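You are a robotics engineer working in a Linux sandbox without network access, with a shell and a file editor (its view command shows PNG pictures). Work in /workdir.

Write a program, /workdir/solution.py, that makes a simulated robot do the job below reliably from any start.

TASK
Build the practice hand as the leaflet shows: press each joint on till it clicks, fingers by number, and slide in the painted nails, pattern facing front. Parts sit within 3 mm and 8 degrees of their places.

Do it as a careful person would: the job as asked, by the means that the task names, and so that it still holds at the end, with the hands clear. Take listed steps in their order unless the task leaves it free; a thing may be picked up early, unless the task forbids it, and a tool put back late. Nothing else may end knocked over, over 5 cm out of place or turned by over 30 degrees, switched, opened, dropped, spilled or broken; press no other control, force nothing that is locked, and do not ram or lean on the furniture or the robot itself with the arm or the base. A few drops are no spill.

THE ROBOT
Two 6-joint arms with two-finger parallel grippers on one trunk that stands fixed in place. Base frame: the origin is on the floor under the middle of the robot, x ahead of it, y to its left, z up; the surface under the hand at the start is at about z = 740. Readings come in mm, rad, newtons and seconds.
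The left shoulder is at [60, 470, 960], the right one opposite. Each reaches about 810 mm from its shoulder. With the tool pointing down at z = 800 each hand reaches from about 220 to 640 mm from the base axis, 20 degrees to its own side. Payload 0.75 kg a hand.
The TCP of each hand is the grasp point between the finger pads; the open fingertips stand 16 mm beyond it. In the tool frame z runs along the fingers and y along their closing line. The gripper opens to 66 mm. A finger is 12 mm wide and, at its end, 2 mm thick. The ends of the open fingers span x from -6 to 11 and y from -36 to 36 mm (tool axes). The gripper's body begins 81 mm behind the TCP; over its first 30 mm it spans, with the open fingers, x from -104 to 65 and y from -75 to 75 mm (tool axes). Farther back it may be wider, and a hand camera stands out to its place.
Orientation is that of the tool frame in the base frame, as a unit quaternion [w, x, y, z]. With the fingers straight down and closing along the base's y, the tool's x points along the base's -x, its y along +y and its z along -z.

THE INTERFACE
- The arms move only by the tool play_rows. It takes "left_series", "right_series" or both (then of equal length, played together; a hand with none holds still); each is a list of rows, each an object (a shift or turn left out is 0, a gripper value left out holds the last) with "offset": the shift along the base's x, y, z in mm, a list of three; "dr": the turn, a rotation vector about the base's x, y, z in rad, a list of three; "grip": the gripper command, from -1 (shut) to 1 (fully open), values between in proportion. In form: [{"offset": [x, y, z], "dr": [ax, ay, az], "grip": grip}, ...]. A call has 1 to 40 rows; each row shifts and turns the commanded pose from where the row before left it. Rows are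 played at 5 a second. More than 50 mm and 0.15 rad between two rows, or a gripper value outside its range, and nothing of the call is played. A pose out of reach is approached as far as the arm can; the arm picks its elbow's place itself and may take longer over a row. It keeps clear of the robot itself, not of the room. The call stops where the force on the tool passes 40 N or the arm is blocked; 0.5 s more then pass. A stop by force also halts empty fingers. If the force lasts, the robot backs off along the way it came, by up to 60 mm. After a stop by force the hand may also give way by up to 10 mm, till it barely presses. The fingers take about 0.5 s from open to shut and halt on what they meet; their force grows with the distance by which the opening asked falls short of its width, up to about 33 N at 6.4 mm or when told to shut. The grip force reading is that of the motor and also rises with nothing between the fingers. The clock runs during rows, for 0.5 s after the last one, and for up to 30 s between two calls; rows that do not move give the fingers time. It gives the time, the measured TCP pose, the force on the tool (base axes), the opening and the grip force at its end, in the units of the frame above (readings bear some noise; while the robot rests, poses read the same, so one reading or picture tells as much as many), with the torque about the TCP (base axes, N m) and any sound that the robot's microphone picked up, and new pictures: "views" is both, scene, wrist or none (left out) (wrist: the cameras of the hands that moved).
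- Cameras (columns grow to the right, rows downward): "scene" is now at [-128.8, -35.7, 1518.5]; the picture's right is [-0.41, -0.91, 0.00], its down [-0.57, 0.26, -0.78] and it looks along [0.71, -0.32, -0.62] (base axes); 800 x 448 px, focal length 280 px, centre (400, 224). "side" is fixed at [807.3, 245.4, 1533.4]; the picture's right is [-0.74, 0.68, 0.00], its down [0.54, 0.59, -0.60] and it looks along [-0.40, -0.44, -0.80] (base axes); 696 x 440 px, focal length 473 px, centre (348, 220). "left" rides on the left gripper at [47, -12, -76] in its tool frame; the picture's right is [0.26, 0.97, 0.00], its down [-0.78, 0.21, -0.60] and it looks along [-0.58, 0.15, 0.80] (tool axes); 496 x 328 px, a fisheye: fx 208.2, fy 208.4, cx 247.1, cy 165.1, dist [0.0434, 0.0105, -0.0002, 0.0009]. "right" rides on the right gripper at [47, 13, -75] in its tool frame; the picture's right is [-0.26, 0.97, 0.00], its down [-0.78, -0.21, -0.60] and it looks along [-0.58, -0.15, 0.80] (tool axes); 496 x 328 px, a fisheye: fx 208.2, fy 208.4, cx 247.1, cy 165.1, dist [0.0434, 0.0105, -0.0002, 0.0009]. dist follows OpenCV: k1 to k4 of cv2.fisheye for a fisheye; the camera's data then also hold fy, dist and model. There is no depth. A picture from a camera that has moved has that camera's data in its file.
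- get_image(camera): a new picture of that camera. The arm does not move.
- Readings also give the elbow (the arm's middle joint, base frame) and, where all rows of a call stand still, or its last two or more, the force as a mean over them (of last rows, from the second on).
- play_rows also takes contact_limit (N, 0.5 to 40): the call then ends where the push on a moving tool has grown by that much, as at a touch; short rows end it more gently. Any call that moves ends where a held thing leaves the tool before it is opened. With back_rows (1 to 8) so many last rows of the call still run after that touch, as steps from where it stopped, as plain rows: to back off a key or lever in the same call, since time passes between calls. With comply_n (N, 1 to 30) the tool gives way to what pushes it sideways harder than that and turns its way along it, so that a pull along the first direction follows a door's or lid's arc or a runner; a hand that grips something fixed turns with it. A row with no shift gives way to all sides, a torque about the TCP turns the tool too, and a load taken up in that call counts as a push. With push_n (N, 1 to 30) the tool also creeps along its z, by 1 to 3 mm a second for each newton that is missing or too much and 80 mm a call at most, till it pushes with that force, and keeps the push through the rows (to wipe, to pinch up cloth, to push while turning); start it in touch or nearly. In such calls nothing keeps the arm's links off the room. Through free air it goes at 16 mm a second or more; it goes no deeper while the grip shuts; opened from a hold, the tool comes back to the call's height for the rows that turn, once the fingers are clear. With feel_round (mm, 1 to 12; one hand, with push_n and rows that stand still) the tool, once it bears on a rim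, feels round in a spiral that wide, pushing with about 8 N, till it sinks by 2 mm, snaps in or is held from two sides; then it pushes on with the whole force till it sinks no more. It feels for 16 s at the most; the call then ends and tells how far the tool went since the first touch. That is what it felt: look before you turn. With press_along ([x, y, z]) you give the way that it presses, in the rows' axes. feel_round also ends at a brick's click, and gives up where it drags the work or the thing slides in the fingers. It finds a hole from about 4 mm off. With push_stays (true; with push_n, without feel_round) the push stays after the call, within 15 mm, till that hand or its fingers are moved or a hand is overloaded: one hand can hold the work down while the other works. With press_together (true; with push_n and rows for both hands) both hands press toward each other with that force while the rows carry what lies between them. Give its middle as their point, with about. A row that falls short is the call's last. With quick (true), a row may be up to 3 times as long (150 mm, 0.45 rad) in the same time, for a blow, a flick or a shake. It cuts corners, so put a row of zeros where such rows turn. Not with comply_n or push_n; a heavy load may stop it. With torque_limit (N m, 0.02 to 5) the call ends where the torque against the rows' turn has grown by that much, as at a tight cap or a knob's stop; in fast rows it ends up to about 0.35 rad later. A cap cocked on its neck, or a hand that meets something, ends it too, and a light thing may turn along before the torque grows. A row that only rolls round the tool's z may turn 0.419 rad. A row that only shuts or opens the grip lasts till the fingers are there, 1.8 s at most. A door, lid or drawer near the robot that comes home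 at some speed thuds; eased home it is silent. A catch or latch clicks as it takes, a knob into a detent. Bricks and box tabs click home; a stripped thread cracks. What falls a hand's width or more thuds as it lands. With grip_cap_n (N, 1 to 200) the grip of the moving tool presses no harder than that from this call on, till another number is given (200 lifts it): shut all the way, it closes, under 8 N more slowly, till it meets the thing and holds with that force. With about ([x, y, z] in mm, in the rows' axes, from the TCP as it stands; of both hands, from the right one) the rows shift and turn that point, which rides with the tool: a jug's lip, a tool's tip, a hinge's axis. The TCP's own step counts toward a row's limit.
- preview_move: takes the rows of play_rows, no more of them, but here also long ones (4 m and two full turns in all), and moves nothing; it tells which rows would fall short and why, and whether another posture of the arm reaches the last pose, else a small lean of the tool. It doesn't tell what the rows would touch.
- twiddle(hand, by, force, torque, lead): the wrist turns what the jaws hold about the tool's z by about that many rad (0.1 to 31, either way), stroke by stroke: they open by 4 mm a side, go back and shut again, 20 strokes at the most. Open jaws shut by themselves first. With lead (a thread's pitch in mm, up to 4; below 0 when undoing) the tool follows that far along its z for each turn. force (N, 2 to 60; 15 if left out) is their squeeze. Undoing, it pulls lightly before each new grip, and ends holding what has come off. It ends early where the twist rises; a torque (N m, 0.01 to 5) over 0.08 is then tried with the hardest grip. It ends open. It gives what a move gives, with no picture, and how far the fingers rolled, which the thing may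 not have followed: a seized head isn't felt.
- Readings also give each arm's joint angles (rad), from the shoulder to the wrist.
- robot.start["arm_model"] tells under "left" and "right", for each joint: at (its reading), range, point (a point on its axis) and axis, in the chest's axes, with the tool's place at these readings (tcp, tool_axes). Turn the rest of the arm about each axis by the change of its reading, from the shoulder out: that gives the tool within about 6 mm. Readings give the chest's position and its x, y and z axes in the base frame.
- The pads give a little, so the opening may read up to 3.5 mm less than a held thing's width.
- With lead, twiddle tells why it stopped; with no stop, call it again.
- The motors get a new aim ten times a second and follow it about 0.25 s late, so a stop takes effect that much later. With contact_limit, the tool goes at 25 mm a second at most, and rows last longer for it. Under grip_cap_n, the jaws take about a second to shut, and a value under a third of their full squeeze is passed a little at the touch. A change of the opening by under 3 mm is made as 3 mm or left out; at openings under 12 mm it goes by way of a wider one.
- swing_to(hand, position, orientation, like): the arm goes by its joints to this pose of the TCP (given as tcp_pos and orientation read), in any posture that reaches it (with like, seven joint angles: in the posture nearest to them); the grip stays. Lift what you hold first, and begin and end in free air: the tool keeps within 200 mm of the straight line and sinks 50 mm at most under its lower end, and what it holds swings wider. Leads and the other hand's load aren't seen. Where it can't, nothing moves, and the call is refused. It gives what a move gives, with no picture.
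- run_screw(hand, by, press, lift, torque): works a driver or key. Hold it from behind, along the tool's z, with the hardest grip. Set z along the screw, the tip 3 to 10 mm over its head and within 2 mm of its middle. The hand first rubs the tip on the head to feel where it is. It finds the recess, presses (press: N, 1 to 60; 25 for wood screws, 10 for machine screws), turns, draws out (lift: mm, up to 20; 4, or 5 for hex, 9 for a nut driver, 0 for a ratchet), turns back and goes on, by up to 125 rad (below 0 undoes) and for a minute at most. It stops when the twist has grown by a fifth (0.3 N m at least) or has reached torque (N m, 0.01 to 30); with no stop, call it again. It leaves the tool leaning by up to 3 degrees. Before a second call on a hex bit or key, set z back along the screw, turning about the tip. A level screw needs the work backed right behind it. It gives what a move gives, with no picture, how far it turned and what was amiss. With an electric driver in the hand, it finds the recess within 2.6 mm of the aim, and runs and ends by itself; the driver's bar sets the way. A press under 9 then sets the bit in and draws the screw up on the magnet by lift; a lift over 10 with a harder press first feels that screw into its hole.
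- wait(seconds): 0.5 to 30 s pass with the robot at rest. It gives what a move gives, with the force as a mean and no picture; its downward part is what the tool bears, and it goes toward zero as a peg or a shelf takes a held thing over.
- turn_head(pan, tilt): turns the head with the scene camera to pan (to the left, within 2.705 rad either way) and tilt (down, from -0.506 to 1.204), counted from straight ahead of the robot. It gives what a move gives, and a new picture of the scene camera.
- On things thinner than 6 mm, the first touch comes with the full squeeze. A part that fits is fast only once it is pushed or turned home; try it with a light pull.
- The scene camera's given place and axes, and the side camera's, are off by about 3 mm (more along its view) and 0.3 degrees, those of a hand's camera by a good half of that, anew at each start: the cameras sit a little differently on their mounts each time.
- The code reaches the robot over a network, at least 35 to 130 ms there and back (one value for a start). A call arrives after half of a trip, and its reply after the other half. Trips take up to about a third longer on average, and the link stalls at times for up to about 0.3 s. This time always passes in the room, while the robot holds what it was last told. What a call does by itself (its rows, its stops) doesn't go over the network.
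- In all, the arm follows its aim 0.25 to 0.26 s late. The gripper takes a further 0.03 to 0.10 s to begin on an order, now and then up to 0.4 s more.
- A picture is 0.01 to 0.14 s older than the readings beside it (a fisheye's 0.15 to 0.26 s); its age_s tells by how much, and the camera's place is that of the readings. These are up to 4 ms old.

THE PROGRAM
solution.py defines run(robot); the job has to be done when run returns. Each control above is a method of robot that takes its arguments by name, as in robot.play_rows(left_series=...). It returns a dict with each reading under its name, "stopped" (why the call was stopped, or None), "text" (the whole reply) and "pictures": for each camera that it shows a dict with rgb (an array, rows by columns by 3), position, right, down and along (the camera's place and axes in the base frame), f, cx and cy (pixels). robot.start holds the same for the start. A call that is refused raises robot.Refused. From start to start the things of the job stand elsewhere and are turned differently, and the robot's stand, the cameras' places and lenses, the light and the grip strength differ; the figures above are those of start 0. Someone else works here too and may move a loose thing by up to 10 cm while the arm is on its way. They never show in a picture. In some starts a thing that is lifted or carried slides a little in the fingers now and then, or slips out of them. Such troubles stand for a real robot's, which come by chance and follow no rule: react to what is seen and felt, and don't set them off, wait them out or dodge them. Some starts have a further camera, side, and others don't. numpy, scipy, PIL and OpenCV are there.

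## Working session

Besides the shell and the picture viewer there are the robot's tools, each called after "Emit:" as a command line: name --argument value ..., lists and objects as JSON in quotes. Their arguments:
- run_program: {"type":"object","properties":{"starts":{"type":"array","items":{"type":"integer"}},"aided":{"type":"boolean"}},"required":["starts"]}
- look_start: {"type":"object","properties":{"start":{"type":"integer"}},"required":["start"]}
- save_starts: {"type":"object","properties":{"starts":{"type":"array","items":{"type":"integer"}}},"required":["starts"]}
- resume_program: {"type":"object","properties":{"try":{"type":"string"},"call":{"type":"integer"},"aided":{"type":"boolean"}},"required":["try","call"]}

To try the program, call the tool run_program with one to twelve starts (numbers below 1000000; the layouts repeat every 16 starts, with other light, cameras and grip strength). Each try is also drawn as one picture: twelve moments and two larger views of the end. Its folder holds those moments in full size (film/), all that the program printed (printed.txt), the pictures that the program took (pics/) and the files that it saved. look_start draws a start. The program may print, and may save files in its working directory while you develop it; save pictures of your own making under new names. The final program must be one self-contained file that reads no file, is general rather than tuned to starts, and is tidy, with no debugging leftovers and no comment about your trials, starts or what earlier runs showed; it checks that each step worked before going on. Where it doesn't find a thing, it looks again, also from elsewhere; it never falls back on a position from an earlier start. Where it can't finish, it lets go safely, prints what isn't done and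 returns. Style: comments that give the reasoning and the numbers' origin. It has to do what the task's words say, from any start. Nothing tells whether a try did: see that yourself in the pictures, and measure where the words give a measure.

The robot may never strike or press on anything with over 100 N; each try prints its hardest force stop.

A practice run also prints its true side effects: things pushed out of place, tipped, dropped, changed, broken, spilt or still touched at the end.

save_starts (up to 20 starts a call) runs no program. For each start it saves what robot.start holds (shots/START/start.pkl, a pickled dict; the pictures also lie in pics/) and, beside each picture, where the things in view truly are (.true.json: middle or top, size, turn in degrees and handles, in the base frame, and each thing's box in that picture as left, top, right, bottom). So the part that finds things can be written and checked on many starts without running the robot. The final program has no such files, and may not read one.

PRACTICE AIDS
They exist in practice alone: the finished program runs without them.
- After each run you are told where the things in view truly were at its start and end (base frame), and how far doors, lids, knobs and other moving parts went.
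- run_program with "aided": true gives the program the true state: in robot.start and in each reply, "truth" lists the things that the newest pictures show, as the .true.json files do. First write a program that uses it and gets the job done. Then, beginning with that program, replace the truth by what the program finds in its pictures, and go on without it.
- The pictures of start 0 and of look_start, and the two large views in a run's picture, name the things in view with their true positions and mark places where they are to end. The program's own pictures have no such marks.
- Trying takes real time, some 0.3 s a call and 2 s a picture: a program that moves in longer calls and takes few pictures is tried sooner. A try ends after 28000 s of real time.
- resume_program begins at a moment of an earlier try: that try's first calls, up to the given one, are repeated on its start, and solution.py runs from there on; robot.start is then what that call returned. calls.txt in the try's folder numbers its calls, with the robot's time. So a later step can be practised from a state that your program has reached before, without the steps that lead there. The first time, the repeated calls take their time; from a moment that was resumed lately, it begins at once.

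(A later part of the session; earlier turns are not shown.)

```bash
cd /workdir; cat src/f_parts.py
```

```text
# ---------------------------------------------------------------- parts and their grasps

PAD_MIDDLE = 3.5    # of the pointed pads, along the tool's x
JAW_ROOM = 9.       # the jaws open by so much more than a part's width
# pose: of the tool in the part's axes; risk: the cost of holding the part so; pressing: that of pressing it on so;
# makeshift: above 0, the cost of a grasp in which a lying part may turn, good only for moving it;
# pinch: 1 where the ends of the jaws are to rest on the ground.
GRASP = np.dtype([('pose', float, (4, 4))] + [(name, float) for name in (
    'width', 'opening', 'risk', 'pressing', 'makeshift', 'pinch')])
TILTS = (0, 15, 30, 37, 45, 52, 60, 75, 90, 105, 120, 135)
AROUND = np.arange(0, 360, 15)


def grasp_family(width, azimuths, tilts, heights, depths, x=0., risk=0.):
    """Grasps across a part's axis; depth is how far along the jaws the axis lies.

    Pressing wants the camera on the low side, where it sees the joint, and a deep, low, steep grip.
    """
    azimuth, tilt, roll, height, depth = grid(azimuths, tilts, (0, 180), heights, depths)
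    grasps = np.zeros(len(tilt), GRASP)
    grasps['pose'] = shift(x, 0, height) @ leaning(azimuth, tilt, roll) @ shift(-PAD_MIDDLE, 0, -depth)
    cost = ((tilt - 25) / 40) ** 2 + roll * tilt / 3000 + (depth - min(depths)) / 8 + (height - min(heights)) / 40
    grasps['pressing'] = np.where(tilt < 90, cost, np.inf)
    grasps['width'], grasps['opening'], grasps['risk'] = width, min(width + JAW_ROOM, OPEN), risk
    return grasps


def makeshift_grasps(part, fine=False):
    """Grasps from above with the very ends of the jaws, to get a lying finger or tip out of a tight place."""
    across = grid((0, -15, 15, -30, 30, -45, 45), np.linspace(7, part.trunk - 7, 4), (0,))
    by_ends = grid((-70, 70, 90) + (-80, -60, 60, 80) * fine, (part.length / 2,), (-4, 0, 4))
    askew, along, aside = np.hstack([across, by_ends])
    k, flip, pitch, lean, room = grid(np.arange(len(askew)), (0, 180), np.arange(-60, 61, 5 if fine else 10),
                                      (0, -12, 12) + (-17, -6, 6, 17) * fine, (JAW_ROOM, 5))
    askew, along, aside = rad(askew[k]), along[k], aside[k]
    pose = part.world()
    heading = np.arctan2(pose[Y, Z], pose[X, Z])
    tools = (shift(*(pose[:3, 3] + np.outer(along, pose[:3, Z])).T) @ turn(Z, heading + askew + rad(flip))
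             @ turn(X, rad(lean)) @ shift(x=aside) @ leaning(0, pitch) @ shift(-PAD_MIDDLE, 0, -13))
    sine, cosine = np.abs(np.sin(askew)), np.cos(askew) + 1e-3
    grasps = np.zeros(len(k), GRASP)
    grasps['pose'], grasps['pressing'] = inv(pose) @ tools, np.inf
    grasps['width'] = np.round(np.minimum((18 + 10 * sine) / cosine, part.length * sine + 18 * cosine))
    grasps['opening'] = grasps['width'] + room
    grasps['makeshift'] = (0.1 + sine + np.abs(aside) / 8 + (JAW_ROOM - room) / 4 + np.abs(lean) / 40
                           + np.abs(along - part.trunk / 2) / 40 + (pitch / 100) ** 2)
    grasps['makeshift'] += (part.kind == 'tip') * (along > 23)    # its crown tapers, and is only 8 mm thick
    return grasps[grasps['opening'] <= OPEN]


def pinches():
    """Grasps of a fallen nail by its edges or, just to move it, by its ends.

    It is only 2 mm high, so both jaws have to touch the ground; their ends are 12 mm wide.
    """
    face, spin, pitch = grid((-90, 90), (0, 90, 180, 270), (-32, -25, -18, -10, 0, 10, 18, 25, 32))
    by_ends = spin % 180 == 0
    grasps = np.zeros(len(face), GRASP)
    grasps['pose'] = (shift(z=np.where(by_ends, 19, 29)) @ turn(X, rad(face)) @ turn(Z, rad(spin)) @ shift(z=-0.9)
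                      @ leaning(0, pitch) @ shift(-PAD_MIDDLE - 6 * np.sign(pitch), 0, -16))
    camera_high, downward = grasps['pose'][:, Z, X] > 0, -grasps['pose'][:, Z, Z]    # once the nail is upright
    grasps['pressing'] = np.where(downward > 0.15, 1.5 * camera_high + 1 - downward, np.inf)
    grasps['width'], grasps['pinch'], grasps['risk'] = np.where(by_ends, 38, 12), 1, 1.5 + (pitch / 25) ** 4 / 2
    grasps['opening'] = grasps['width'] + JAW_ROOM
    return grasps


def shapes_of(kind, number):
    if kind in ('finger', 'nail'):
        return {'finger': finger_shapes, 'nail': nail_shapes}[kind](number)
    return {'cuff': cuff_shapes, 'palm': palm_shapes, 'tip': tip_shapes}[kind]()


@functools.lru_cache(None)
def grasps_of(kind, length):
    if kind == 'cuff':
        families = [grasp_family(41.3, (0, 180), TILTS, (13,), (8,)),
                    grasp_family(57.1, (90, 270), TILTS, (13,), (8,), risk=0.4)]
    elif kind == 'palm':
        families = [grasp_family(27.5, (0, 180), TILTS[:7], (68,), (4,), x, risk=abs(x) / 20) for x in (-25, 0, 25)]
    elif kind == 'nail':
        families = [grasp_family(2, (0, 180), TILTS[:8] + (68, 85), (32,), (10,)), pinches()]
    else:
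        families = [grasp_family(18.3, AROUND, TILTS, (14, 20) if length < 40 else (14, 22, length - 18), (5, 11))]
    grasps = np.concatenate(families)
    if kind == 'tip':    # it is squarish, and may roll toward its flats unseen as the jaws shut
        off_flats = np.abs(2 * grasps['pose'][:, X, Y] * grasps['pose'][:, Y, Y])
        grasps['pressing'] += 3 * off_flats
        grasps['risk'] += 0.4 * off_flats
    if kind == 'palm':    # the only part that is large enough to reach the hand or its camera
        hand = np.vstack([hand_points(OPEN)[1], (47, 0, -70)])
        solids = Frame(None, None, palm_shapes()).solids
        room = [min(solid.distance(apply(pose, hand)).min() for solid in solids) for pose in grasps['pose']]
        grasps = grasps[np.array(room) > 10]
    return grasps


class Part(Frame):
    """A part of the kit, wherever it is."""

    def __init__(self, kind, number=0):
        super().__init__(np.eye(4), None, shapes_of(kind, number))
        self.kind, self.number = kind, number
        self.name = kind + (' %d' % number if number else '')
        self.paint = {'cuff': 'green', 'nail': COLOUR.get(number)}.get(kind, 'skin')
        self.round = kind in ('finger', 'tip')
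        self.length = max(solid.points[:, Z].max() for solid in self.solids)
        self.trunk = self.length - PEG_HEIGHT * (kind in ('finger', 'palm'))
        self.grasps = grasps_of(kind, self.length)
        self.grasp = None     # the one it is held by
        self.shunned = []     # poses of the tool, in its axes, that have failed
        self.made_for = 0     # the finger that a tip has been felt to belong to
        self.refused = []     # the fingers that it has not fitted
        self.fetched = False
        self.troubles = 0     # since it was last taken
        self.losses = 0       # how often it has gone missing
        self.last_seen = None

    def middle(self):
        return apply(self.world(), (0, 0, self.trunk / 2))

    def lying(self):
        return abs(self.world()[Z, Z]) < 0.7

    def settle(self, floor=TABLE):
        """A small part lies flat on the floor unless it is clearly propped up; a nail's roll is too hard to see."""
        if not self.lying() or self.kind in ('cuff', 'palm'):
            return
        if not self.round:
            self.pose = self.pose @ turn(Z, -np.arctan(self.pose[Z, X] / self.pose[Z, Y]))
        middle, axis = self.middle(), self.pose[:3, Z]
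        flat = twist(np.r_[0, 0, 0, np.cross(UP, axis) * axis[Z] * (abs(axis[Z]) < 0.08)])
        raised = max(middle[Z], floor + self.rests()[1][Z, 3]) if self.round else middle[Z]
        self.pose = shift(*middle[:2], raised) @ flat @ shift(*-middle) @ self.pose

    def in_jaws(self, pose):
        """What is known of its pose in the jaws: it can't move across them, and a flat nail can only swing."""
        askew = 1.2 if self.kind == 'nail' and not self.grasp['pinch'] else 4
        rolling = np.diag([0, 0, 0, 0, 0, rad(6) ** 2 * self.round])
        return np.linalg.inv(np.linalg.inv(spread((1.5, 0.5, 1.5), (askew, 5, askew), pose)) + rolling)

    def revise_grasp(self):
        """If it has turned or slid in the jaws, that is its grasp from now on."""
        off = untwist(self.pose @ self.grasp['pose'][0])
        if norm(off[:3]) > 4 or norm(off[3:]) > rad(8):
            self.grasp['pose'], self.home = inv(self.pose), self.pose
            self.grasp['pressing'] += norm(off[:3]) / 5 + 3 * norm(off[3:]) if norm(off[3:]) < 0.5 else np.inf

    def rests(self):
        """How it can rest on a level top at the origin: standing, face down and face up."""
        lying = turn(X, np.pi / 2) @ shift(z=-self.trunk / 2)
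        height = max(solid.points[:, Y].max() for solid in self.solids)
        return [np.eye(4), shift(z=height) @ lying, shift(z=height) @ turn(Y, np.pi) @ lying]

    def rolls(self):
        """Turns about its axis after which it lies as well; a tip is flat-sided."""
        return turn(Z, rad(np.arange(0, 360, 90 if self.kind == 'tip' else 180)))

    def lookalikes(self):
        """Turns about its middle after which it looks much the same."""
        middle = shift(z=self.trunk / 2)
        turns = [turn(axis, np.pi) for axis in (Z, X, Y)]
        if self.round:
            turns += list(turn(Z, rad([-135, -90, -50, -25, 25, 50, 90, 135])))
        return [middle @ some @ inv(middle) for some in turns]


def grips(arm, part, grasp):
    """Whether the shut jaws are as far apart as they would be with the part between them."""
    if grasp['makeshift'][0]:
        return arm.width > 5
    return max(0.3, grasp['width'][0] - 4) < arm.width < grasp['width'][0] + 4


# ---------------------------------------------------------------- choosing grasps

REGRASP = 2.5    # the cost of putting a part down and taking it anew


def holding_cost(arm, places, grasps, relief, coarse=False):
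    """For each pose of a part and each grasp, the cost of taking or leaving it there: by joints and room."""
    upward = np.einsum('pi,gij->pgj', places[:, Z, :3], grasps['pose'][:, :3, :3])    # in the tool's axes
    unfit = (np.abs(places[:, Z, Z, None]) > 0.7) & (grasps['makeshift'] > 0)
    # Slanting jaws would tip a standing part, and past 17 degrees the lower one can't get under a lying one.
    place, grasp = np.nonzero((np.abs(upward[..., Y]) < 0.3) & (upward[..., Z] < -0.05) & ~unfit)
    costs = np.full(upward.shape[:2], np.inf)
    if len(place):
        tools = shift(z=2.5 * grasps['pinch'][grasp]) @ places[place] @ grasps['pose'][grasp]
        left = spare(arm.joints_for(tools))
        if not coarse:
            left = np.minimum(left, spare(arm.joints_for(shift(z=45) @ tools)) + 0.05)
        for opening in np.unique(grasps['opening']):
            these = (left > 0) & (grasps['opening'][grasp] == opening)
            costs[place[these], grasp[these]] = (1.5 * np.clip(1 - left[these] / 0.25, 0, 1) ** 2
                                                 + relief.cost(tools[these], opening, coarse))
    return costs + 8 * upward[..., Y] ** 2 + grasps['risk']


def pressing_cost(arm, seat, grasps, relief):
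    """The same for pressing a part on; a nearly straight elbow moves in jerks, and at such a wrist the force readings go wild."""
    costs = grasps['pressing'].copy()
    some = np.isfinite(costs)
    if some.any():
        q, above = (arm.joints_for(shift(z=up) @ seat @ grasps['pose'][some]) for up in (0, 35))
        costs[some] += (holding_cost(arm, seat[None], grasps[some], relief)[0] + 2 * np.clip(1.1 - q[:, 2], 0, 1)
                        + 4 * np.clip(0.85 - above[:, 2], 0, 1) + 4 * np.clip(0.6 - q[:, 4], 0, 1))
    return costs


def taking_cost(arms, part, grasps, relief):
    """For each arm and grasp, the cost of taking a part where it is."""
    costs = np.array([holding_cost(arm, part.world()[None], grasps, relief)[0] for arm in arms]) + grasps['makeshift']
    if not part.lying():
        costs[:, grasps['pinch'] > 0] = np.inf
    for pose in part.shunned:
        off = untwist(inv(pose) @ grasps['pose'])
        costs += 1.5 * ((norm(off[:, :3], axis=1) < 20) & (norm(off[:, 3:], axis=1) < 0.35))
    return costs


def tightness(arms, part, relief):
    """The cost of the easiest way to get hold of a part."""
    cost = taking_cost(arms, part, part.grasps, relief).min()
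    if cost > 1 and part.round and part.lying():
        cost = min(cost, taking_cost(arms, part, makeshift_grasps(part), relief).min())
    return cost


class Plan:
    """The cheapest way to bring a part to its seat, by way of the given resting poses, each with its toll, if need be.

    Unless it is due, the part is only brought as far as the first of these.
    """

    def __init__(self, arms, part, seat, rests, relief, due=True):
        self.arms, self.part, self.seat, self.relief, self.due = arms, part, seat, relief, due
        self.rests, self.tolls = np.reshape([pose for pose, _ in rests], (-1, 4, 4)), np.array([toll for _, toll in rests])
        self.pressing = np.array([pressing_cost(arm, seat, part.grasps, relief) for arm in arms])

    def resting_cost(self, arm, rests, grasps, coarse=False):
        costs = holding_cost(arm, shift(z=2) @ rests, grasps, self.relief, coarse)
        if self.part.kind == 'nail':    # it has to be fitted into its upright rests
            for k in np.nonzero(rests[:, Z, Z] > 0.7)[0]:
                costs[k] = pressing_cost(arm, rests[k], grasps, self.relief)
        return costs

    def by_rests(self):
        """The cost from each resting pose on, and from each grasp by way of one; with up to three regrasps."""
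        resting = np.array([self.resting_cost(arm, self.rests, self.part.grasps, True) for arm in self.arms])
        onward = np.inf
        taking = np.where((self.rests[:, Z, Z, None] > 0.7) & (self.part.grasps['pinch'] > 0), np.inf, resting)
        for _ in range(3):
            values = REGRASP + self.tolls + (taking + np.minimum(self.pressing, onward)[:, None]).min((0, 2))
            onward = (resting + values[:, None]).min(1, initial=np.inf)
        return values, onward

    def first_grasp(self):
        """Cost, arm and grasp for taking the part where it is."""
        grasps = self.part.grasps
        taking = taking_cost(self.arms, self.part, grasps, self.relief)
        total = taking + (self.pressing if self.due else np.inf)
        if total.min() > REGRASP + 0.5:
            total = np.minimum(total, taking + self.by_rests[1])
        for fine in (False, True):
            if total.min() > 2 * REGRASP + 1 + 3 * fine and self.part.round and self.part.lying():
                makeshift = makeshift_grasps(self.part, fine)
                taking = taking_cost(self.arms, self.part, makeshift, self.relief)
                grasps, total = np.r_[grasps, makeshift], np.c_[total, taking + 2 * REGRASP + 1]
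        arm, grasp = np.unravel_index(total.argmin(), total.shape)
        return total.min(), self.arms[arm], grasps[grasp:grasp + 1].copy()

    def destination(self, arm, grasp):
        """Where to bring the part as it lies in the jaws: the seat, a resting pose or nowhere."""
        direct = pressing_cost(arm, self.seat, grasp, self.relief)[0] if self.due else np.inf
        if direct <= REGRASP + self.pressing.min() + 1 < np.inf:
            return self.seat
        rests, values = self.rests, np.minimum(self.by_rests[0], 50)
        total = self.resting_cost(arm, rests, grasp)[:, 0] + values
        if self.part.round and not np.isfinite(total).any():    # as a last resort it is laid down rolled to one side
            lying, rolls = np.abs(rests[:, Z, Z]) < 0.7, turn(Z, rad(np.arange(15, 180, 15)))
            rests, values = (rests[lying, None] @ rolls).reshape(-1, 4, 4), np.repeat(values[lying], len(rolls))
            total = self.resting_cost(arm, rests, grasp)[:, 0] + values + 5 - 2 * np.abs(rests[:, Z, Y])
        least = total.min(initial=np.inf)
        if np.isfinite(min(direct, least)):
            return self.seat if direct <= least else rests[total.argmin()]
```

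```bash
cd /workdir; cat src/g_finding.py
```

```text
# ---------------------------------------------------------------- finding things

FOUND = 0.55    # a thing is where it is thought to be if this share of its outline lies on edges


def find_board(view, board, stand):
    """Places the board where its four sides and its stand are darker inside than outside; tells if it fits there."""
    pitch = 5.
    x, y = grid(np.arange(150, 900, pitch), np.arange(-700, 700, pitch))
    pixels = view.pixels(np.c_[x, y, np.full(len(x), TABLE + BOARD_THICKNESS)]).astype(np.float32).reshape(150, -1, 2)
    light = np.log(10 + cv2.remap(view.image.mean(2), pixels, None, cv2.INTER_LINEAR, borderMode=cv2.BORDER_REPLICATE))
    u, v = grid(*[np.arange(-70, 71) * pitch] * 2)
    in_reach = (np.abs(x - 500) < 200) & (np.abs(y) < 300)    # of both hands
    best = (-np.inf,)
    for yaw in rad(np.arange(-130, -49, 2.5)):
        along, across, _ = apply(turn(Z, -yaw), np.c_[u, v, 0 * u]).T
        rims = [(np.hypot(u, v) - 58, True)] + [rim for sign in (1, -1) for rim in (
            (sign * along - 300, np.abs(across) < 105), (sign * across - 105, np.abs(along) < 300))]
        score = 0
        for outside, span in rims:
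            light_band, dark_band = (span & (np.abs(outside - middle) < 8) for middle in (8, -8))
            kernel = light_band / light_band.sum() - dark_band / dark_band.sum()
            score += np.minimum(cv2.filter2D(light, -1, kernel.reshape(141, 141)), 0.3).ravel() * in_reach
        best = max(best, (score.max(), x[score.argmax()], y[score.argmax()], yaw))
    board.pose = shift(best[1], best[2], TABLE + BOARD_THICKNESS) @ turn(Z, best[3])
    return Fit([view], [board, stand], {board: sliding(10, 5)}, (4, 3, 2)).share() > FOUND


class Sight(View):
    """A view that is kept to find things in: its camera and the jaws stay where they were."""
    STRIDE = 2    # px between the rays that tell what is hidden

    def __init__(self, view, fixtures, jaws, tints):
        vars(self).update(vars(view))
        self.frame = Frame(view.frame.world())
        self.fixtures = self.bodies = fixtures + [Frame(jaw.world(), None, jaw.shapes) for jaw in jaws]
        self.size = self.image[::self.STRIDE, ::self.STRIDE].shape[:2]
        pixels = self.STRIDE * np.stack(grid(*map(np.arange, self.size))[::-1], 1).astype(float)
        self.beams = self.rays(pixels)
        self.depth, paint, _ = self.cast(self.beams)
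        self.depth[~self.inside(pixels) | self.grown(paint == INK['robot'], 3)] = 0
        # The board's own colour tells the tint of light and camera; tints holds that of its first pictures.
        self.hue = hue_of(cv2.GaussianBlur(self.image, (0, 0), 0.8))
        on_board = self.hue[::self.STRIDE, ::self.STRIDE].reshape(-1, 2)[(paint == INK['board']) & (self.depth > 0)]
        if len(tints) < 5 and len(on_board) > 300:
            tints.append(np.median(on_board, axis=0) - HUES['board'])
        self.tint = np.median(tints, axis=0) if tints else self.tint
        self.hue -= self.tint

    def grown(self, mask, by):
        return cv2.dilate(np.uint8(mask).reshape(self.size), np.ones((2 * by + 1,) * 2)).ravel() > 0

    def covered(self, bodies):
        return self.grown(self.cast(self.beams, bodies)[2] >= 0, 1)

    def sample(self, points):
        """For points in space: the hue seen there, the ray's number and a weight, which is 0 where hidden."""
        local = apply(inv(self.frame.world()), points)
        distance = norm(local, axis=1)
        column, row = np.clip(np.round(self.project(local)), 0, np.array(self.image.shape[1::-1]) - 1).astype(int).T
        beam = row // self.STRIDE * self.size[1] + column // self.STRIDE
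        weight = (self.depth[beam] > distance - 3) * (local[:, Z] > 0) * np.minimum(self.focal[0] / distance, 1)
        return self.hue[row, column], beam.astype(np.int32), weight.astype(np.float32)


def ground(board, places):
    """The height of board or table at some places."""
    local = apply(inv(board.world()), np.c_[places, np.zeros(len(places))])
    return TABLE + BOARD_THICKNESS * (np.abs(local[:, :2]) < (300, 105)).all(1)


def clutter(sights, board, parts):
    """The height of what else stands on the table, for the cells of a relief.

    A column rises till some sight looks through it at something with about the table's hue.
    """
    places = Relief.places().reshape(Relief.SIZE + (2,))[2::5, 2::5]
    size, places = places.shape[:2], places.reshape(-1, 2)
    plain = []
    for sight in sights:
        hues = cv2.blur(sight.hue, (3, 3))[::sight.STRIDE, ::sight.STRIDE]
        coloured = sight.grown(norm(hues - HUES['table'], axis=2) > 0.11, 1)    # where two colours meet, they blend to grey
        plain.append(~coloured & ~sight.covered(parts))
    off_kit = np.min([norm(places - part.middle()[:2], axis=1) - part.length / 2 for part in parts], 0)
    rising, tops = np.nonzero((ground(board, places) == TABLE) & (off_kit > 12))[0], np.full(len(places), TABLE)
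    for z in TABLE + np.arange(4, 115, 6):
        samples = [sight.sample(np.c_[places[rising], np.full(len(rising), z)]) for sight in sights]
        rising = rising[sum(weight * mask[beam] for (_, beam, weight), mask in zip(samples, plain)) < 0.45]
        tops[rising] = z + 8
    tops = cv2.morphologyEx(tops.reshape(size), cv2.MORPH_OPEN, np.ones((3, 3)))
    return np.kron(cv2.dilate(tops, np.ones((3, 3))), np.ones((5, 5)))


def nails_in_rack(sights, board):
    """The number of the nail in each slot, by colour; the one without a colour is the thumb's."""
    x, z = grid((-3, 0, 3), (18, 24, 30))
    votes = np.zeros((len(RACK_SLOTS), 6))
    for sight, (k, slot) in itertools.product(sights, enumerate(RACK_SLOTS)):
        hues, _, weight = sight.sample(apply(board.world(), np.c_[x, 0 * x, z] + slot))
        votes[k, 2:] += [weight @ shows(hues, HUES[COLOUR[n]]) for n in (2, 3, 4, 5)]
    return max(itertools.permutations(COLOUR), key=lambda order: votes[range(5), order].sum())


def leeway(pose, mm, degrees, propped):
    """What is known of a resting part; a lying one may be propped up on something by so many mm."""
    if abs(pose[Z, Z]) > 0.7:
        return spread((mm, mm, 0.5), (1, 1, degrees), pose)
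    return spread((mm, mm, propped), degrees, pose)


def holder_under(board, place):
    """The pose of the keyed holder that is at a place, if there is one."""
    return next((pose for pose in board.world() @ shift(*np.transpose(HOLDERS)) if norm(pose[:3, 3] - place) < 5), None)


def fit_guess(views, part, pose, prior, reaches=(6, 4, 3, 2), search=0):
    """Fits a part from a guess. The camera of a kept sight may be a millimetre off, which mustn't count against it."""
    part.pose = pose
    cameras = {view.frame: view.frame.pose for view in views if isinstance(view, Sight)}
    fit = Fit(views, [part], {part: prior, **dict.fromkeys(cameras, spread(0.7, 0.01))}, reaches, search)
    for camera, was in cameras.items():
        camera.pose = was
    return fit


class Search:
    """Looks for loose parts of one paint: first where all sights agree on its colour, then by their outlines."""
    CELL, YAWS = 2., rad(np.arange(0, 360, 10))
    LEVELS, SWELL = (8., 24., 40.), 0    # heights over the ground at which colours are compared; mm added to a part
    DEMANDS = 0.7, 0.55                  # labels and pegs break up the paint, so less is asked in the end

    def __init__(self, sights, board, stand, known, paint):
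        self.sights, self.board, self.stand, self.known, self.paint = sights, board, stand, list(known), paint
        axes = np.arange(230, 800, self.CELL), np.arange(-520, 420, self.CELL)    # the table within reach
        self.size, self.places = tuple(map(len, axes)), np.stack(grid(*axes), 1)
        self.ground = self.heights()
        points = np.vstack([np.c_[self.places, self.ground + level] for level in self.LEVELS])
        self.samples = [self.sample(sight, points) for sight in sights]
        self.spent = np.zeros(len(points), bool)
        self.explain(self.known)

    def heights(self):
        return ground(self.board, self.places) + 17 * (norm(self.places - self.stand.world()[:2, 3], axis=1) < 55)

    def sample(self, sight, points):
        hues, beam, weight = sight.sample(points)
        return shows(hues, HUES[self.paint]), beam, weight

    def explain(self, parts):
        """What these parts cover in the pictures says nothing about others."""
        for sight, (_, beam, weight) in zip(self.sights, self.samples):
            weight[sight.covered(parts)[beam]] = 0

    def stencil(self, part, pose):
        """The cells that a resting part fills, level by level."""
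        steps = np.arange(-(part.length // 4 + 22), part.length // 4 + 23) * self.CELL
        z, x, y = grid(self.LEVELS, steps, steps)
        points = apply(inv(pose), np.c_[x, y, z])
        filled = np.zeros(len(points), bool)
        for solid in part.solids:
            near = np.nonzero(norm(points - solid.middle, axis=1) < solid.radius)[0]
            filled[near] |= (solid.distance(points[near]) < self.SWELL) & (solid.paint == part.solids[0].paint)
        return filled.reshape(len(self.LEVELS), len(steps), -1).astype(np.float32)

    def guesses(self, stencils, demand):
        """Parts and poses whose stencils fit the best spot about equally well.

        A cell counts for a part where more than the share demand of the sights shows the paint.
        """
        agreed = sum(weight * (shown - demand) for shown, _, weight in self.samples) / (
            sum(weight for _, _, weight in self.samples) + 0.5)
        agreed = np.where(self.spent, -0.3, agreed).astype(np.float32).reshape((-1,) + self.size)
        scores = np.zeros((len(stencils), len(self.places)), np.float32)
        for row, (*_, stencil) in zip(scores, stencils):
            for layer, cells in zip(agreed, stencil / np.sqrt(stencil.sum())):
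                if cells.any():
                    row += cv2.filter2D(layer, -1, cells, borderType=cv2.BORDER_CONSTANT).ravel()
        spot = self.places[scores.max(0).argmax()]
        near = np.nonzero(norm(self.places - spot, axis=1) < 12)[0]
        scores, best = scores[:, near], {}
        for (part, rest, yaw, _), row in zip(stencils, scores):
            if row.max() > max(0.8, 0.75 * scores.max(), best.get((part, rest), (0,))[0]):
                best[part, rest] = row.max(), near[row.argmax()], yaw
        return spot, [(part, rest, cell, yaw) for (part, rest), (_, cell, yaw) in best.items()]

    def poses(self, part, rest, cell, yaw):
        """A blob doesn't tell which way round a part is, unless it stands on a keyed holder."""
        at = shift(*self.places[cell], self.ground[cell])
        if rest:
            return [at @ turn(Z, yaw + half) @ part.rests()[1] @ roll for half in (0, np.pi) for roll in part.rolls()]
        if not part.round:
            return [at @ turn(Z, yaw + half) for half in (0, np.pi)]
        holder = holder_under(self.board, at[:3, 3])
        return at @ turn(Z, self.YAWS[::4]) if holder is None else [holder]

    def judge(self, part, pose):
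        """Fits a guess to the nearest sights; its merit is the outline that is found less that which isn't."""
        part.parent, part.pose = None, pose
        for sight in self.sights:
            sight.bodies = sight.fixtures + self.known + [part]
        clear = [-sight.sample(part.middle()[None] + 3 * UP)[2][0] for sight in self.sights]
        sights = [self.sights[k] for k in np.argsort(clear)[:7]]
        degrees = 8 if holder_under(self.board, pose[:3, 3]) is None else 2
        fit = fit_guess(sights, part, pose, leeway(pose, 3, degrees, 1.5), (5, 3, 2))
        return fit.merit(), fit.share(), part.pose

    def readings(self, guesses):
        """Merit, share and pose of the best fit of each part that a spot may be."""
        judged = [(*self.judge(part, pose), part) for part, *guess in guesses for pose in self.poses(part, *guess)]
        for _ in range(2):
            _, share, pose, best = max(judged, key=lambda entry: entry[0])
            # A blob is drawn aside by things of a like colour, and doesn't show that a part is propped
            # up; so each lying part starts again from either end of the best fit.
            if best.round and abs(pose[Z, Z]) < 0.7 and share > 0.45:
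                ends = pose, pose @ shift(z=best.trunk) @ turn(X, np.pi)
                judged += [(*self.judge(part, end @ roll), part) for part, rest, *_ in guesses if rest
                           for end in ends for roll in part.rolls()]
            if share > 0.75:
                break
        return {entry[3].name: entry[:3] for entry in sorted(judged, key=lambda entry: entry[0])}

    def rolled(self, part, pose):
        """A lying part may be rolled to one side, though it seldom is; face up, it would show its label or slot."""
        judged = [self.judge(part, pose @ turn(Z, roll)) for roll in rad(np.arange(0, 360, 45))]
        return max(judged, key=lambda entry: entry[0] + np.interp(entry[2][Z, Y], (-1, -0.85, 0.85, 1), (8, 0, 0, 25)))[2]

    def find(self, wanted):
        """Gives poses to the wanted parts that it finds and returns these.

        A thumb looks much like a tip, and fingers differ by 4 mm; so the spots are shared out once all are known.
        """
        kinds, spots = {part.name: part for part in wanted}, []
        stencils = [(part, rest, yaw, self.stencil(part, turn(Z, yaw) @ part.rests()[rest]))
                    for part in kinds.values() for rest in (0, 1)
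                    for yaw in self.YAWS[:36 if part.kind == 'palm' else 18 if rest or not part.round else 1]]
        for demand in np.repeat(self.DEMANDS, (len(wanted) + 1, 4)):
            spot, guesses = self.guesses(stencils, demand)
            if not guesses:
                continue
            readings = self.readings(guesses)
            self.told(spot, readings)    # DEV
            name, (_, share, pose) = max(readings.items(), key=lambda item: item[1][0])
            if share > FOUND:
                spots.append((readings, Frame(pose, None, kinds[name].shapes)))
                if len(spots) == len(wanted):
                    break
                self.known.append(spots[-1][1])
                self.explain(self.known[-1:])
            self.spent |= np.tile(norm(self.places - spot, axis=1) < (10 if share > 0.35 else 30), len(self.LEVELS))
        merits = np.reshape([[readings.get(part.name, (-300,))[0] for part in wanted] for readings, _ in spots],
                            (-1, len(wanted)))
        self.merits = merits    # DEV
        found = []
        for row, column in zip(*linear_sum_assignment(merits, maximize=True)):
            (readings, stand_in), part = spots[row], wanted[column]
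            _, share, pose = readings.get(part.name, (0, 0, None))
            if share > FOUND:
                self.known = [body for body in self.known if body is not stand_in]
                part.pose = self.rolled(part, pose) if part.round and abs(pose[Z, Z]) < 0.7 else pose
                self.known.append(part)
                found.append(part)
        return found

    def told(self, spot, judged): pass    # DEV


class NailSearch(Search):
    """The same for a nail: it lies flat, perhaps on the rack, unless it has dropped into a slot."""
    LEVELS, SWELL, DEMANDS = (1.,), 1., (0.45, 0.25)    # pattern and gloss hide much of its colour

    def within(self, frame, middle, half_size):
        local = apply(inv(frame.world()), np.c_[self.places, np.zeros(len(self.places))])
        return (np.abs(local[:, :2] - middle) < half_size).all(1)

    def heights(self):
        return super().heights() + 11.6 * self.within(self.board, (190, 63), (97, 10))

    def sample(self, sight, points):
        if self.paint in HUES:
            return super().sample(sight, points)
        # The thumb's nail has no colour, but it is lighter than all round it but the rack, the stand's lettering and the leaflet.
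        white = (self.within(self.board, (190, 63), (101, 14)) | self.within(self.stand, (0, -42), (20, 8))
                 | self.within(self.board, (0, 400), (600, 260)))
        hues, beam, weight = sight.sample(points)
        light = np.uint8(sight.image[::sight.STRIDE, ::sight.STRIDE].mean(2))
        lighter = (light > 1.08 * cv2.medianBlur(light, 21)).ravel()[beam]
        return lighter & (norm(hues, axis=1) < 0.12) & ~white, beam, weight

    def find(self, wanted):
        (nail,), last = wanted, wanted[0].pose
        slots = [self.board.pose @ shift(*slot) for slot in RACK_SLOTS] + [
            part.world() @ POCKET for part in self.known if part.kind == 'tip' and part.parent]
        for slot in slots:
            if norm(slot[:3, 3] - last[:3, 3]) < 35:
                merit, share, _ = self.judge(nail, slot @ turn(Z, np.pi * (slot[:3, Y] @ last[:3, Y] < 0)))
                if share > 0.62 and merit > 4:
                    return wanted
        for solid in nail.solids:    # lying, the grey one catches the light
            solid.paint = INK[nail.paint.replace('grey', 'white')]
        if self.paint not in HUES:    # much else is light, and it can't have got far
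            self.spent |= norm(self.places - last[:2, 3], axis=1) > 180
        found = super().find(wanted)
        nail.pose = nail.pose if found else last
        return found
```

```bash
cd /workdir; cp -r src dev/src_v9; cat dev/ed.py; cat dev/rig.py; grep -n "board_found\|uncertainty\|anchor" src/*.py; python -c "import pyflakes" ; python -c "import pycodestyle"; python --version
```

```text
def edit(p,*pairs):
    p='/workdir/'+p;s=open(p).read()
    for a,b in zip(pairs[::2],pairs[1::2]):
        assert a in s,a
        s=s.replace(a,b)
    open(p,'w').write(s)
from dbg import *
import sol,traceback
KIND={'cuff':'cuff','palm':'palm','fingertip':'tip','finger':'finger','thumb':'finger','nail':'nail'}
def fmt(t):
    if isinstance(t,str): return t
    return str(np.round(np.array(t,float)*([1,1,1,57.3,57.3,57.3] if np.size(t)==6 else 1),1))
def log(*things):
    with open('notes.txt','a') as f: f.write('[%d] '%R[0].n+' '.join(fmt(t) for t in things if not (isinstance(t,str) and not t))+'\n')
R=[None];sol.note=log
class Quiet(Spy):
    def __getattr__(s,k):
        if k.startswith('__'): raise AttributeError(k)
        def f(**kw):
            r=getattr(s._r,k)(**kw);s.n+=1
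            ex=[l[:170] for l in r['text'].split('\n') if l and not l.startswith(('left_','right_','time_s','chest','head','left joints','right joints','truth','stops so far','pictures','taken'))]
            if ex or r.get('stopped'): log('TEXT',str(ex),str(r.get('stopped'))[:40])
            if r.get('truth'): s.truth=r['truth']
            with open('calls.pkl','ab') as g: pickle.dump((s.n,k,kw,{a:b for a,b in r.items() if a not in('pictures','text')}),g)
            return r
        return f
def bname(s,b): return getattr(b,'name','board' if b is s.board else 'stand' if b is s.stand else 'jaw%d'%(1 if b.solids[0].middle[1]>0 else -1))
class Rig(Job):
    def view(s,arm):
        v=super().view(arm);v.file='pics/%03d_%s.png'%(s.robot.n,arm.hand);return v
    def trace(s,tag,V,fitted):
        with open('trace.pkl','ab') as f:
            pickle.dump((s.robot.n,tag,[(getattr(v,'file',None),v.frame.world(),[(bname(s,b),b.world(),b in fitted) for b in v.bodies]) for v in V]),f)
    def seen(s,arm,view,fit,before):
        V=view if isinstance(view,list) else [view];s.trace('look',V,fit.bodies)
        log('   look',arm.hand[0],' '.join('%s %d/%d'%(bname(s,b).replace(' ','')[:7],h,t) for b,h,t in zip(fit.bodies,fit.hits,fit.tried) if t>5),step_between(before,arm.tool.pose),'stand',untwist(s.stand.pose)[[0,1,5]]*[1,1,57.3])
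    def located(s,views,part,fits,fit,before):
        s.trace('locate',views,[part])
        log('   locate',part.name,'%d/%d'%(fit.hits.sum(),fit.tried.sum()),'' if fit.share()>=FOUND else 'FAILED',untwist(inv(before)@part.pose),str([int(f[0]) for f in fits]) if fits[1:] else '')
    def checkpoint(s,joint):
        r=s.robot;s.call=r.n;log('=====',joint.name,'t=%d'%s.arms[0].reply['time_s'])
        bodies=s.parts+s.missing;G=[p.grasps for p in bodies];f=s.floor
        for a in s.arms+[s]: a.robot=None
        for p in bodies: p.grasps=None;p.clouds={}
        s.floor=None;s.board.clouds={};s.stand.clouds={}
        pickle.dump(s,open('s%04d.pkl'%r.n,'wb'));s.floor=f
        for a in s.arms+[s]: a.robot=r
        for p,g in zip(bodies,G): p.grasps=g
def spotline(J): return ', '.join('%s %d %.2f'%(n,m,sh) for n,(m,sh,M) in sorted(J.items(),key=lambda x:-x[1][0])[:4])
def told(s,spot,J): log('   spot',spot,spotline(J))
Search.told=told
def load_state(path):
    s=pickle.load(open('/workdir/runs/'+path,'rb'))
    for p in s.parts+s.missing:
        q=Part(p.kind,p.number);p.grasps,p.shapes,p.solids,p.length=q.grasps,q.shapes,q.solids,q.length
        for k,v in vars(q).items(): vars(p).setdefault(k,v)
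        if vars(p).pop('fixed',False): p.home=p.pose
    if isinstance(s.stations,list):
        s.stations={Joint('nail',j.number,j.onto,j.seat@turn(Z,rad(a)),10,False):abs(a)/3 for j in s.stations for a in ((0,-4,4) if j.number else (0,))}
    for f in [j for a in s.arms for j in zip(a.jaws,(1,-1))]: f[0].shapes=f[0].solids=jaw_shapes(f[1]);f[0].clouds={}
    vars(s).setdefault('undone',[]);vars(s).setdefault('cut',0)
    for p in s.parts+s.missing:
        if p.grasp is not None and 'pinch' not in p.grasp.dtype.names:
            g=np.zeros(1,GRASP)
            for k in p.grasp.dtype.names: g[k]=p.grasp[k]
            p.grasp=g
    for a in s.arms:
        vars(a).setdefault('squeeze',200)
        if 'casts' in vars(a): a.tints=a.casts
    for a in s.arms:
        for f in [a.tool,a.camera]+a.jaws+[s.board,s.stand]: vars(f).setdefault('home',None)
    s.lay_floor();return s
def resume(robot,path):
    robot=R[0]=Quiet(robot);s=load_state(path);robot.n=s.call
    for a in s.arms+[s]: a.robot=robot
    for a in s.arms: a.take(robot.start)
    return s
def go(robot,path=None,until=None,most=4):
    t=time.time()
    if path: job=resume(robot,path)
    else: R[0]=Quiet(robot);job=Rig(R[0])
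    class Done(Exception): pass
    cp=Rig.checkpoint;count={}
    def checkpoint(s,j):
        cp(s,j);count[j.name]=count.get(j.name,0)+1
        if j.name==until or count[j.name]>most: raise Done
    Rig.checkpoint=checkpoint
    try:
        if path: job.survey=lambda:None;Rig.survey=lambda s:None;del job.survey
        job.attempt(job.work);job.finish()
    except Done: print('stopped early')
    except Exception: print(traceback.format_exc()[-900:])
    print('calls',R[0].n,'real %d s'%(time.time()-t),'cpu %d'%time.process_time())
def dropping(numbers):
    "opens the jaws part way along the first carry of these nails"
    todo=dict(numbers)
    def go_(s,arm,pose,at_least=0.):
        p=s.held(arm)
        if p and p.kind=='nail' and p.number in todo:
            u=todo.pop(p.number);up,across=way_to(arm,pose,s.relief([p],[arm_cloud(s.other(arm))]),apply(p.pose,p.cloud(4)),at_least)
            Q=np.array([arm.q]+up+across);run=np.r_[0,np.cumsum(norm(np.diff(Q,axis=0),axis=1))];k=np.searchsorted(run,u*run[-1])
            arm.follow(list(Q[1:k])+[np.array([np.interp(u*run[-1],run,c) for c in Q.T])]);arm.grip(30);log('DROPPED',p.name,p.middle());raise Stopped('dropped on purpose')
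        return Job.go(s,arm,pose,at_least)
    Rig.go=go_
src/d_arm.py:109:        self.uncertainty = np.linalg.inv(normal)
src/d_arm.py:236:        self.aim, self.anchor = self.q + self.slack * self.band(self.q), self.read
src/d_arm.py:249:        rest = self.q + np.linalg.solve(slopes, np.r_[0, 0, 0, step_between(self.read, self.anchor)[3:]])
src/h_bench.py:27:        self.board_found = False
src/h_bench.py:36:        if self.board_found:
src/h_bench.py:76:        bodies = [body for body in [self.board, self.stand] + self.parts if body not in without and self.board_found]
src/i_scout.py:181:            self.board_found = find_board(view, self.board, self.stand)
src/i_scout.py:182:            if self.board_found:
Python 3.13.15Traceback (most recent call last):
  File "<string>", line 1, in <module>
    import pyflakes
ModuleNotFoundError: No module named 'pyflakes'
Traceback (most recent call last):
  File "<string>", line 1, in <module>
    import pycodestyle
ModuleNotFoundError: No module named 'pycodestyle'
```

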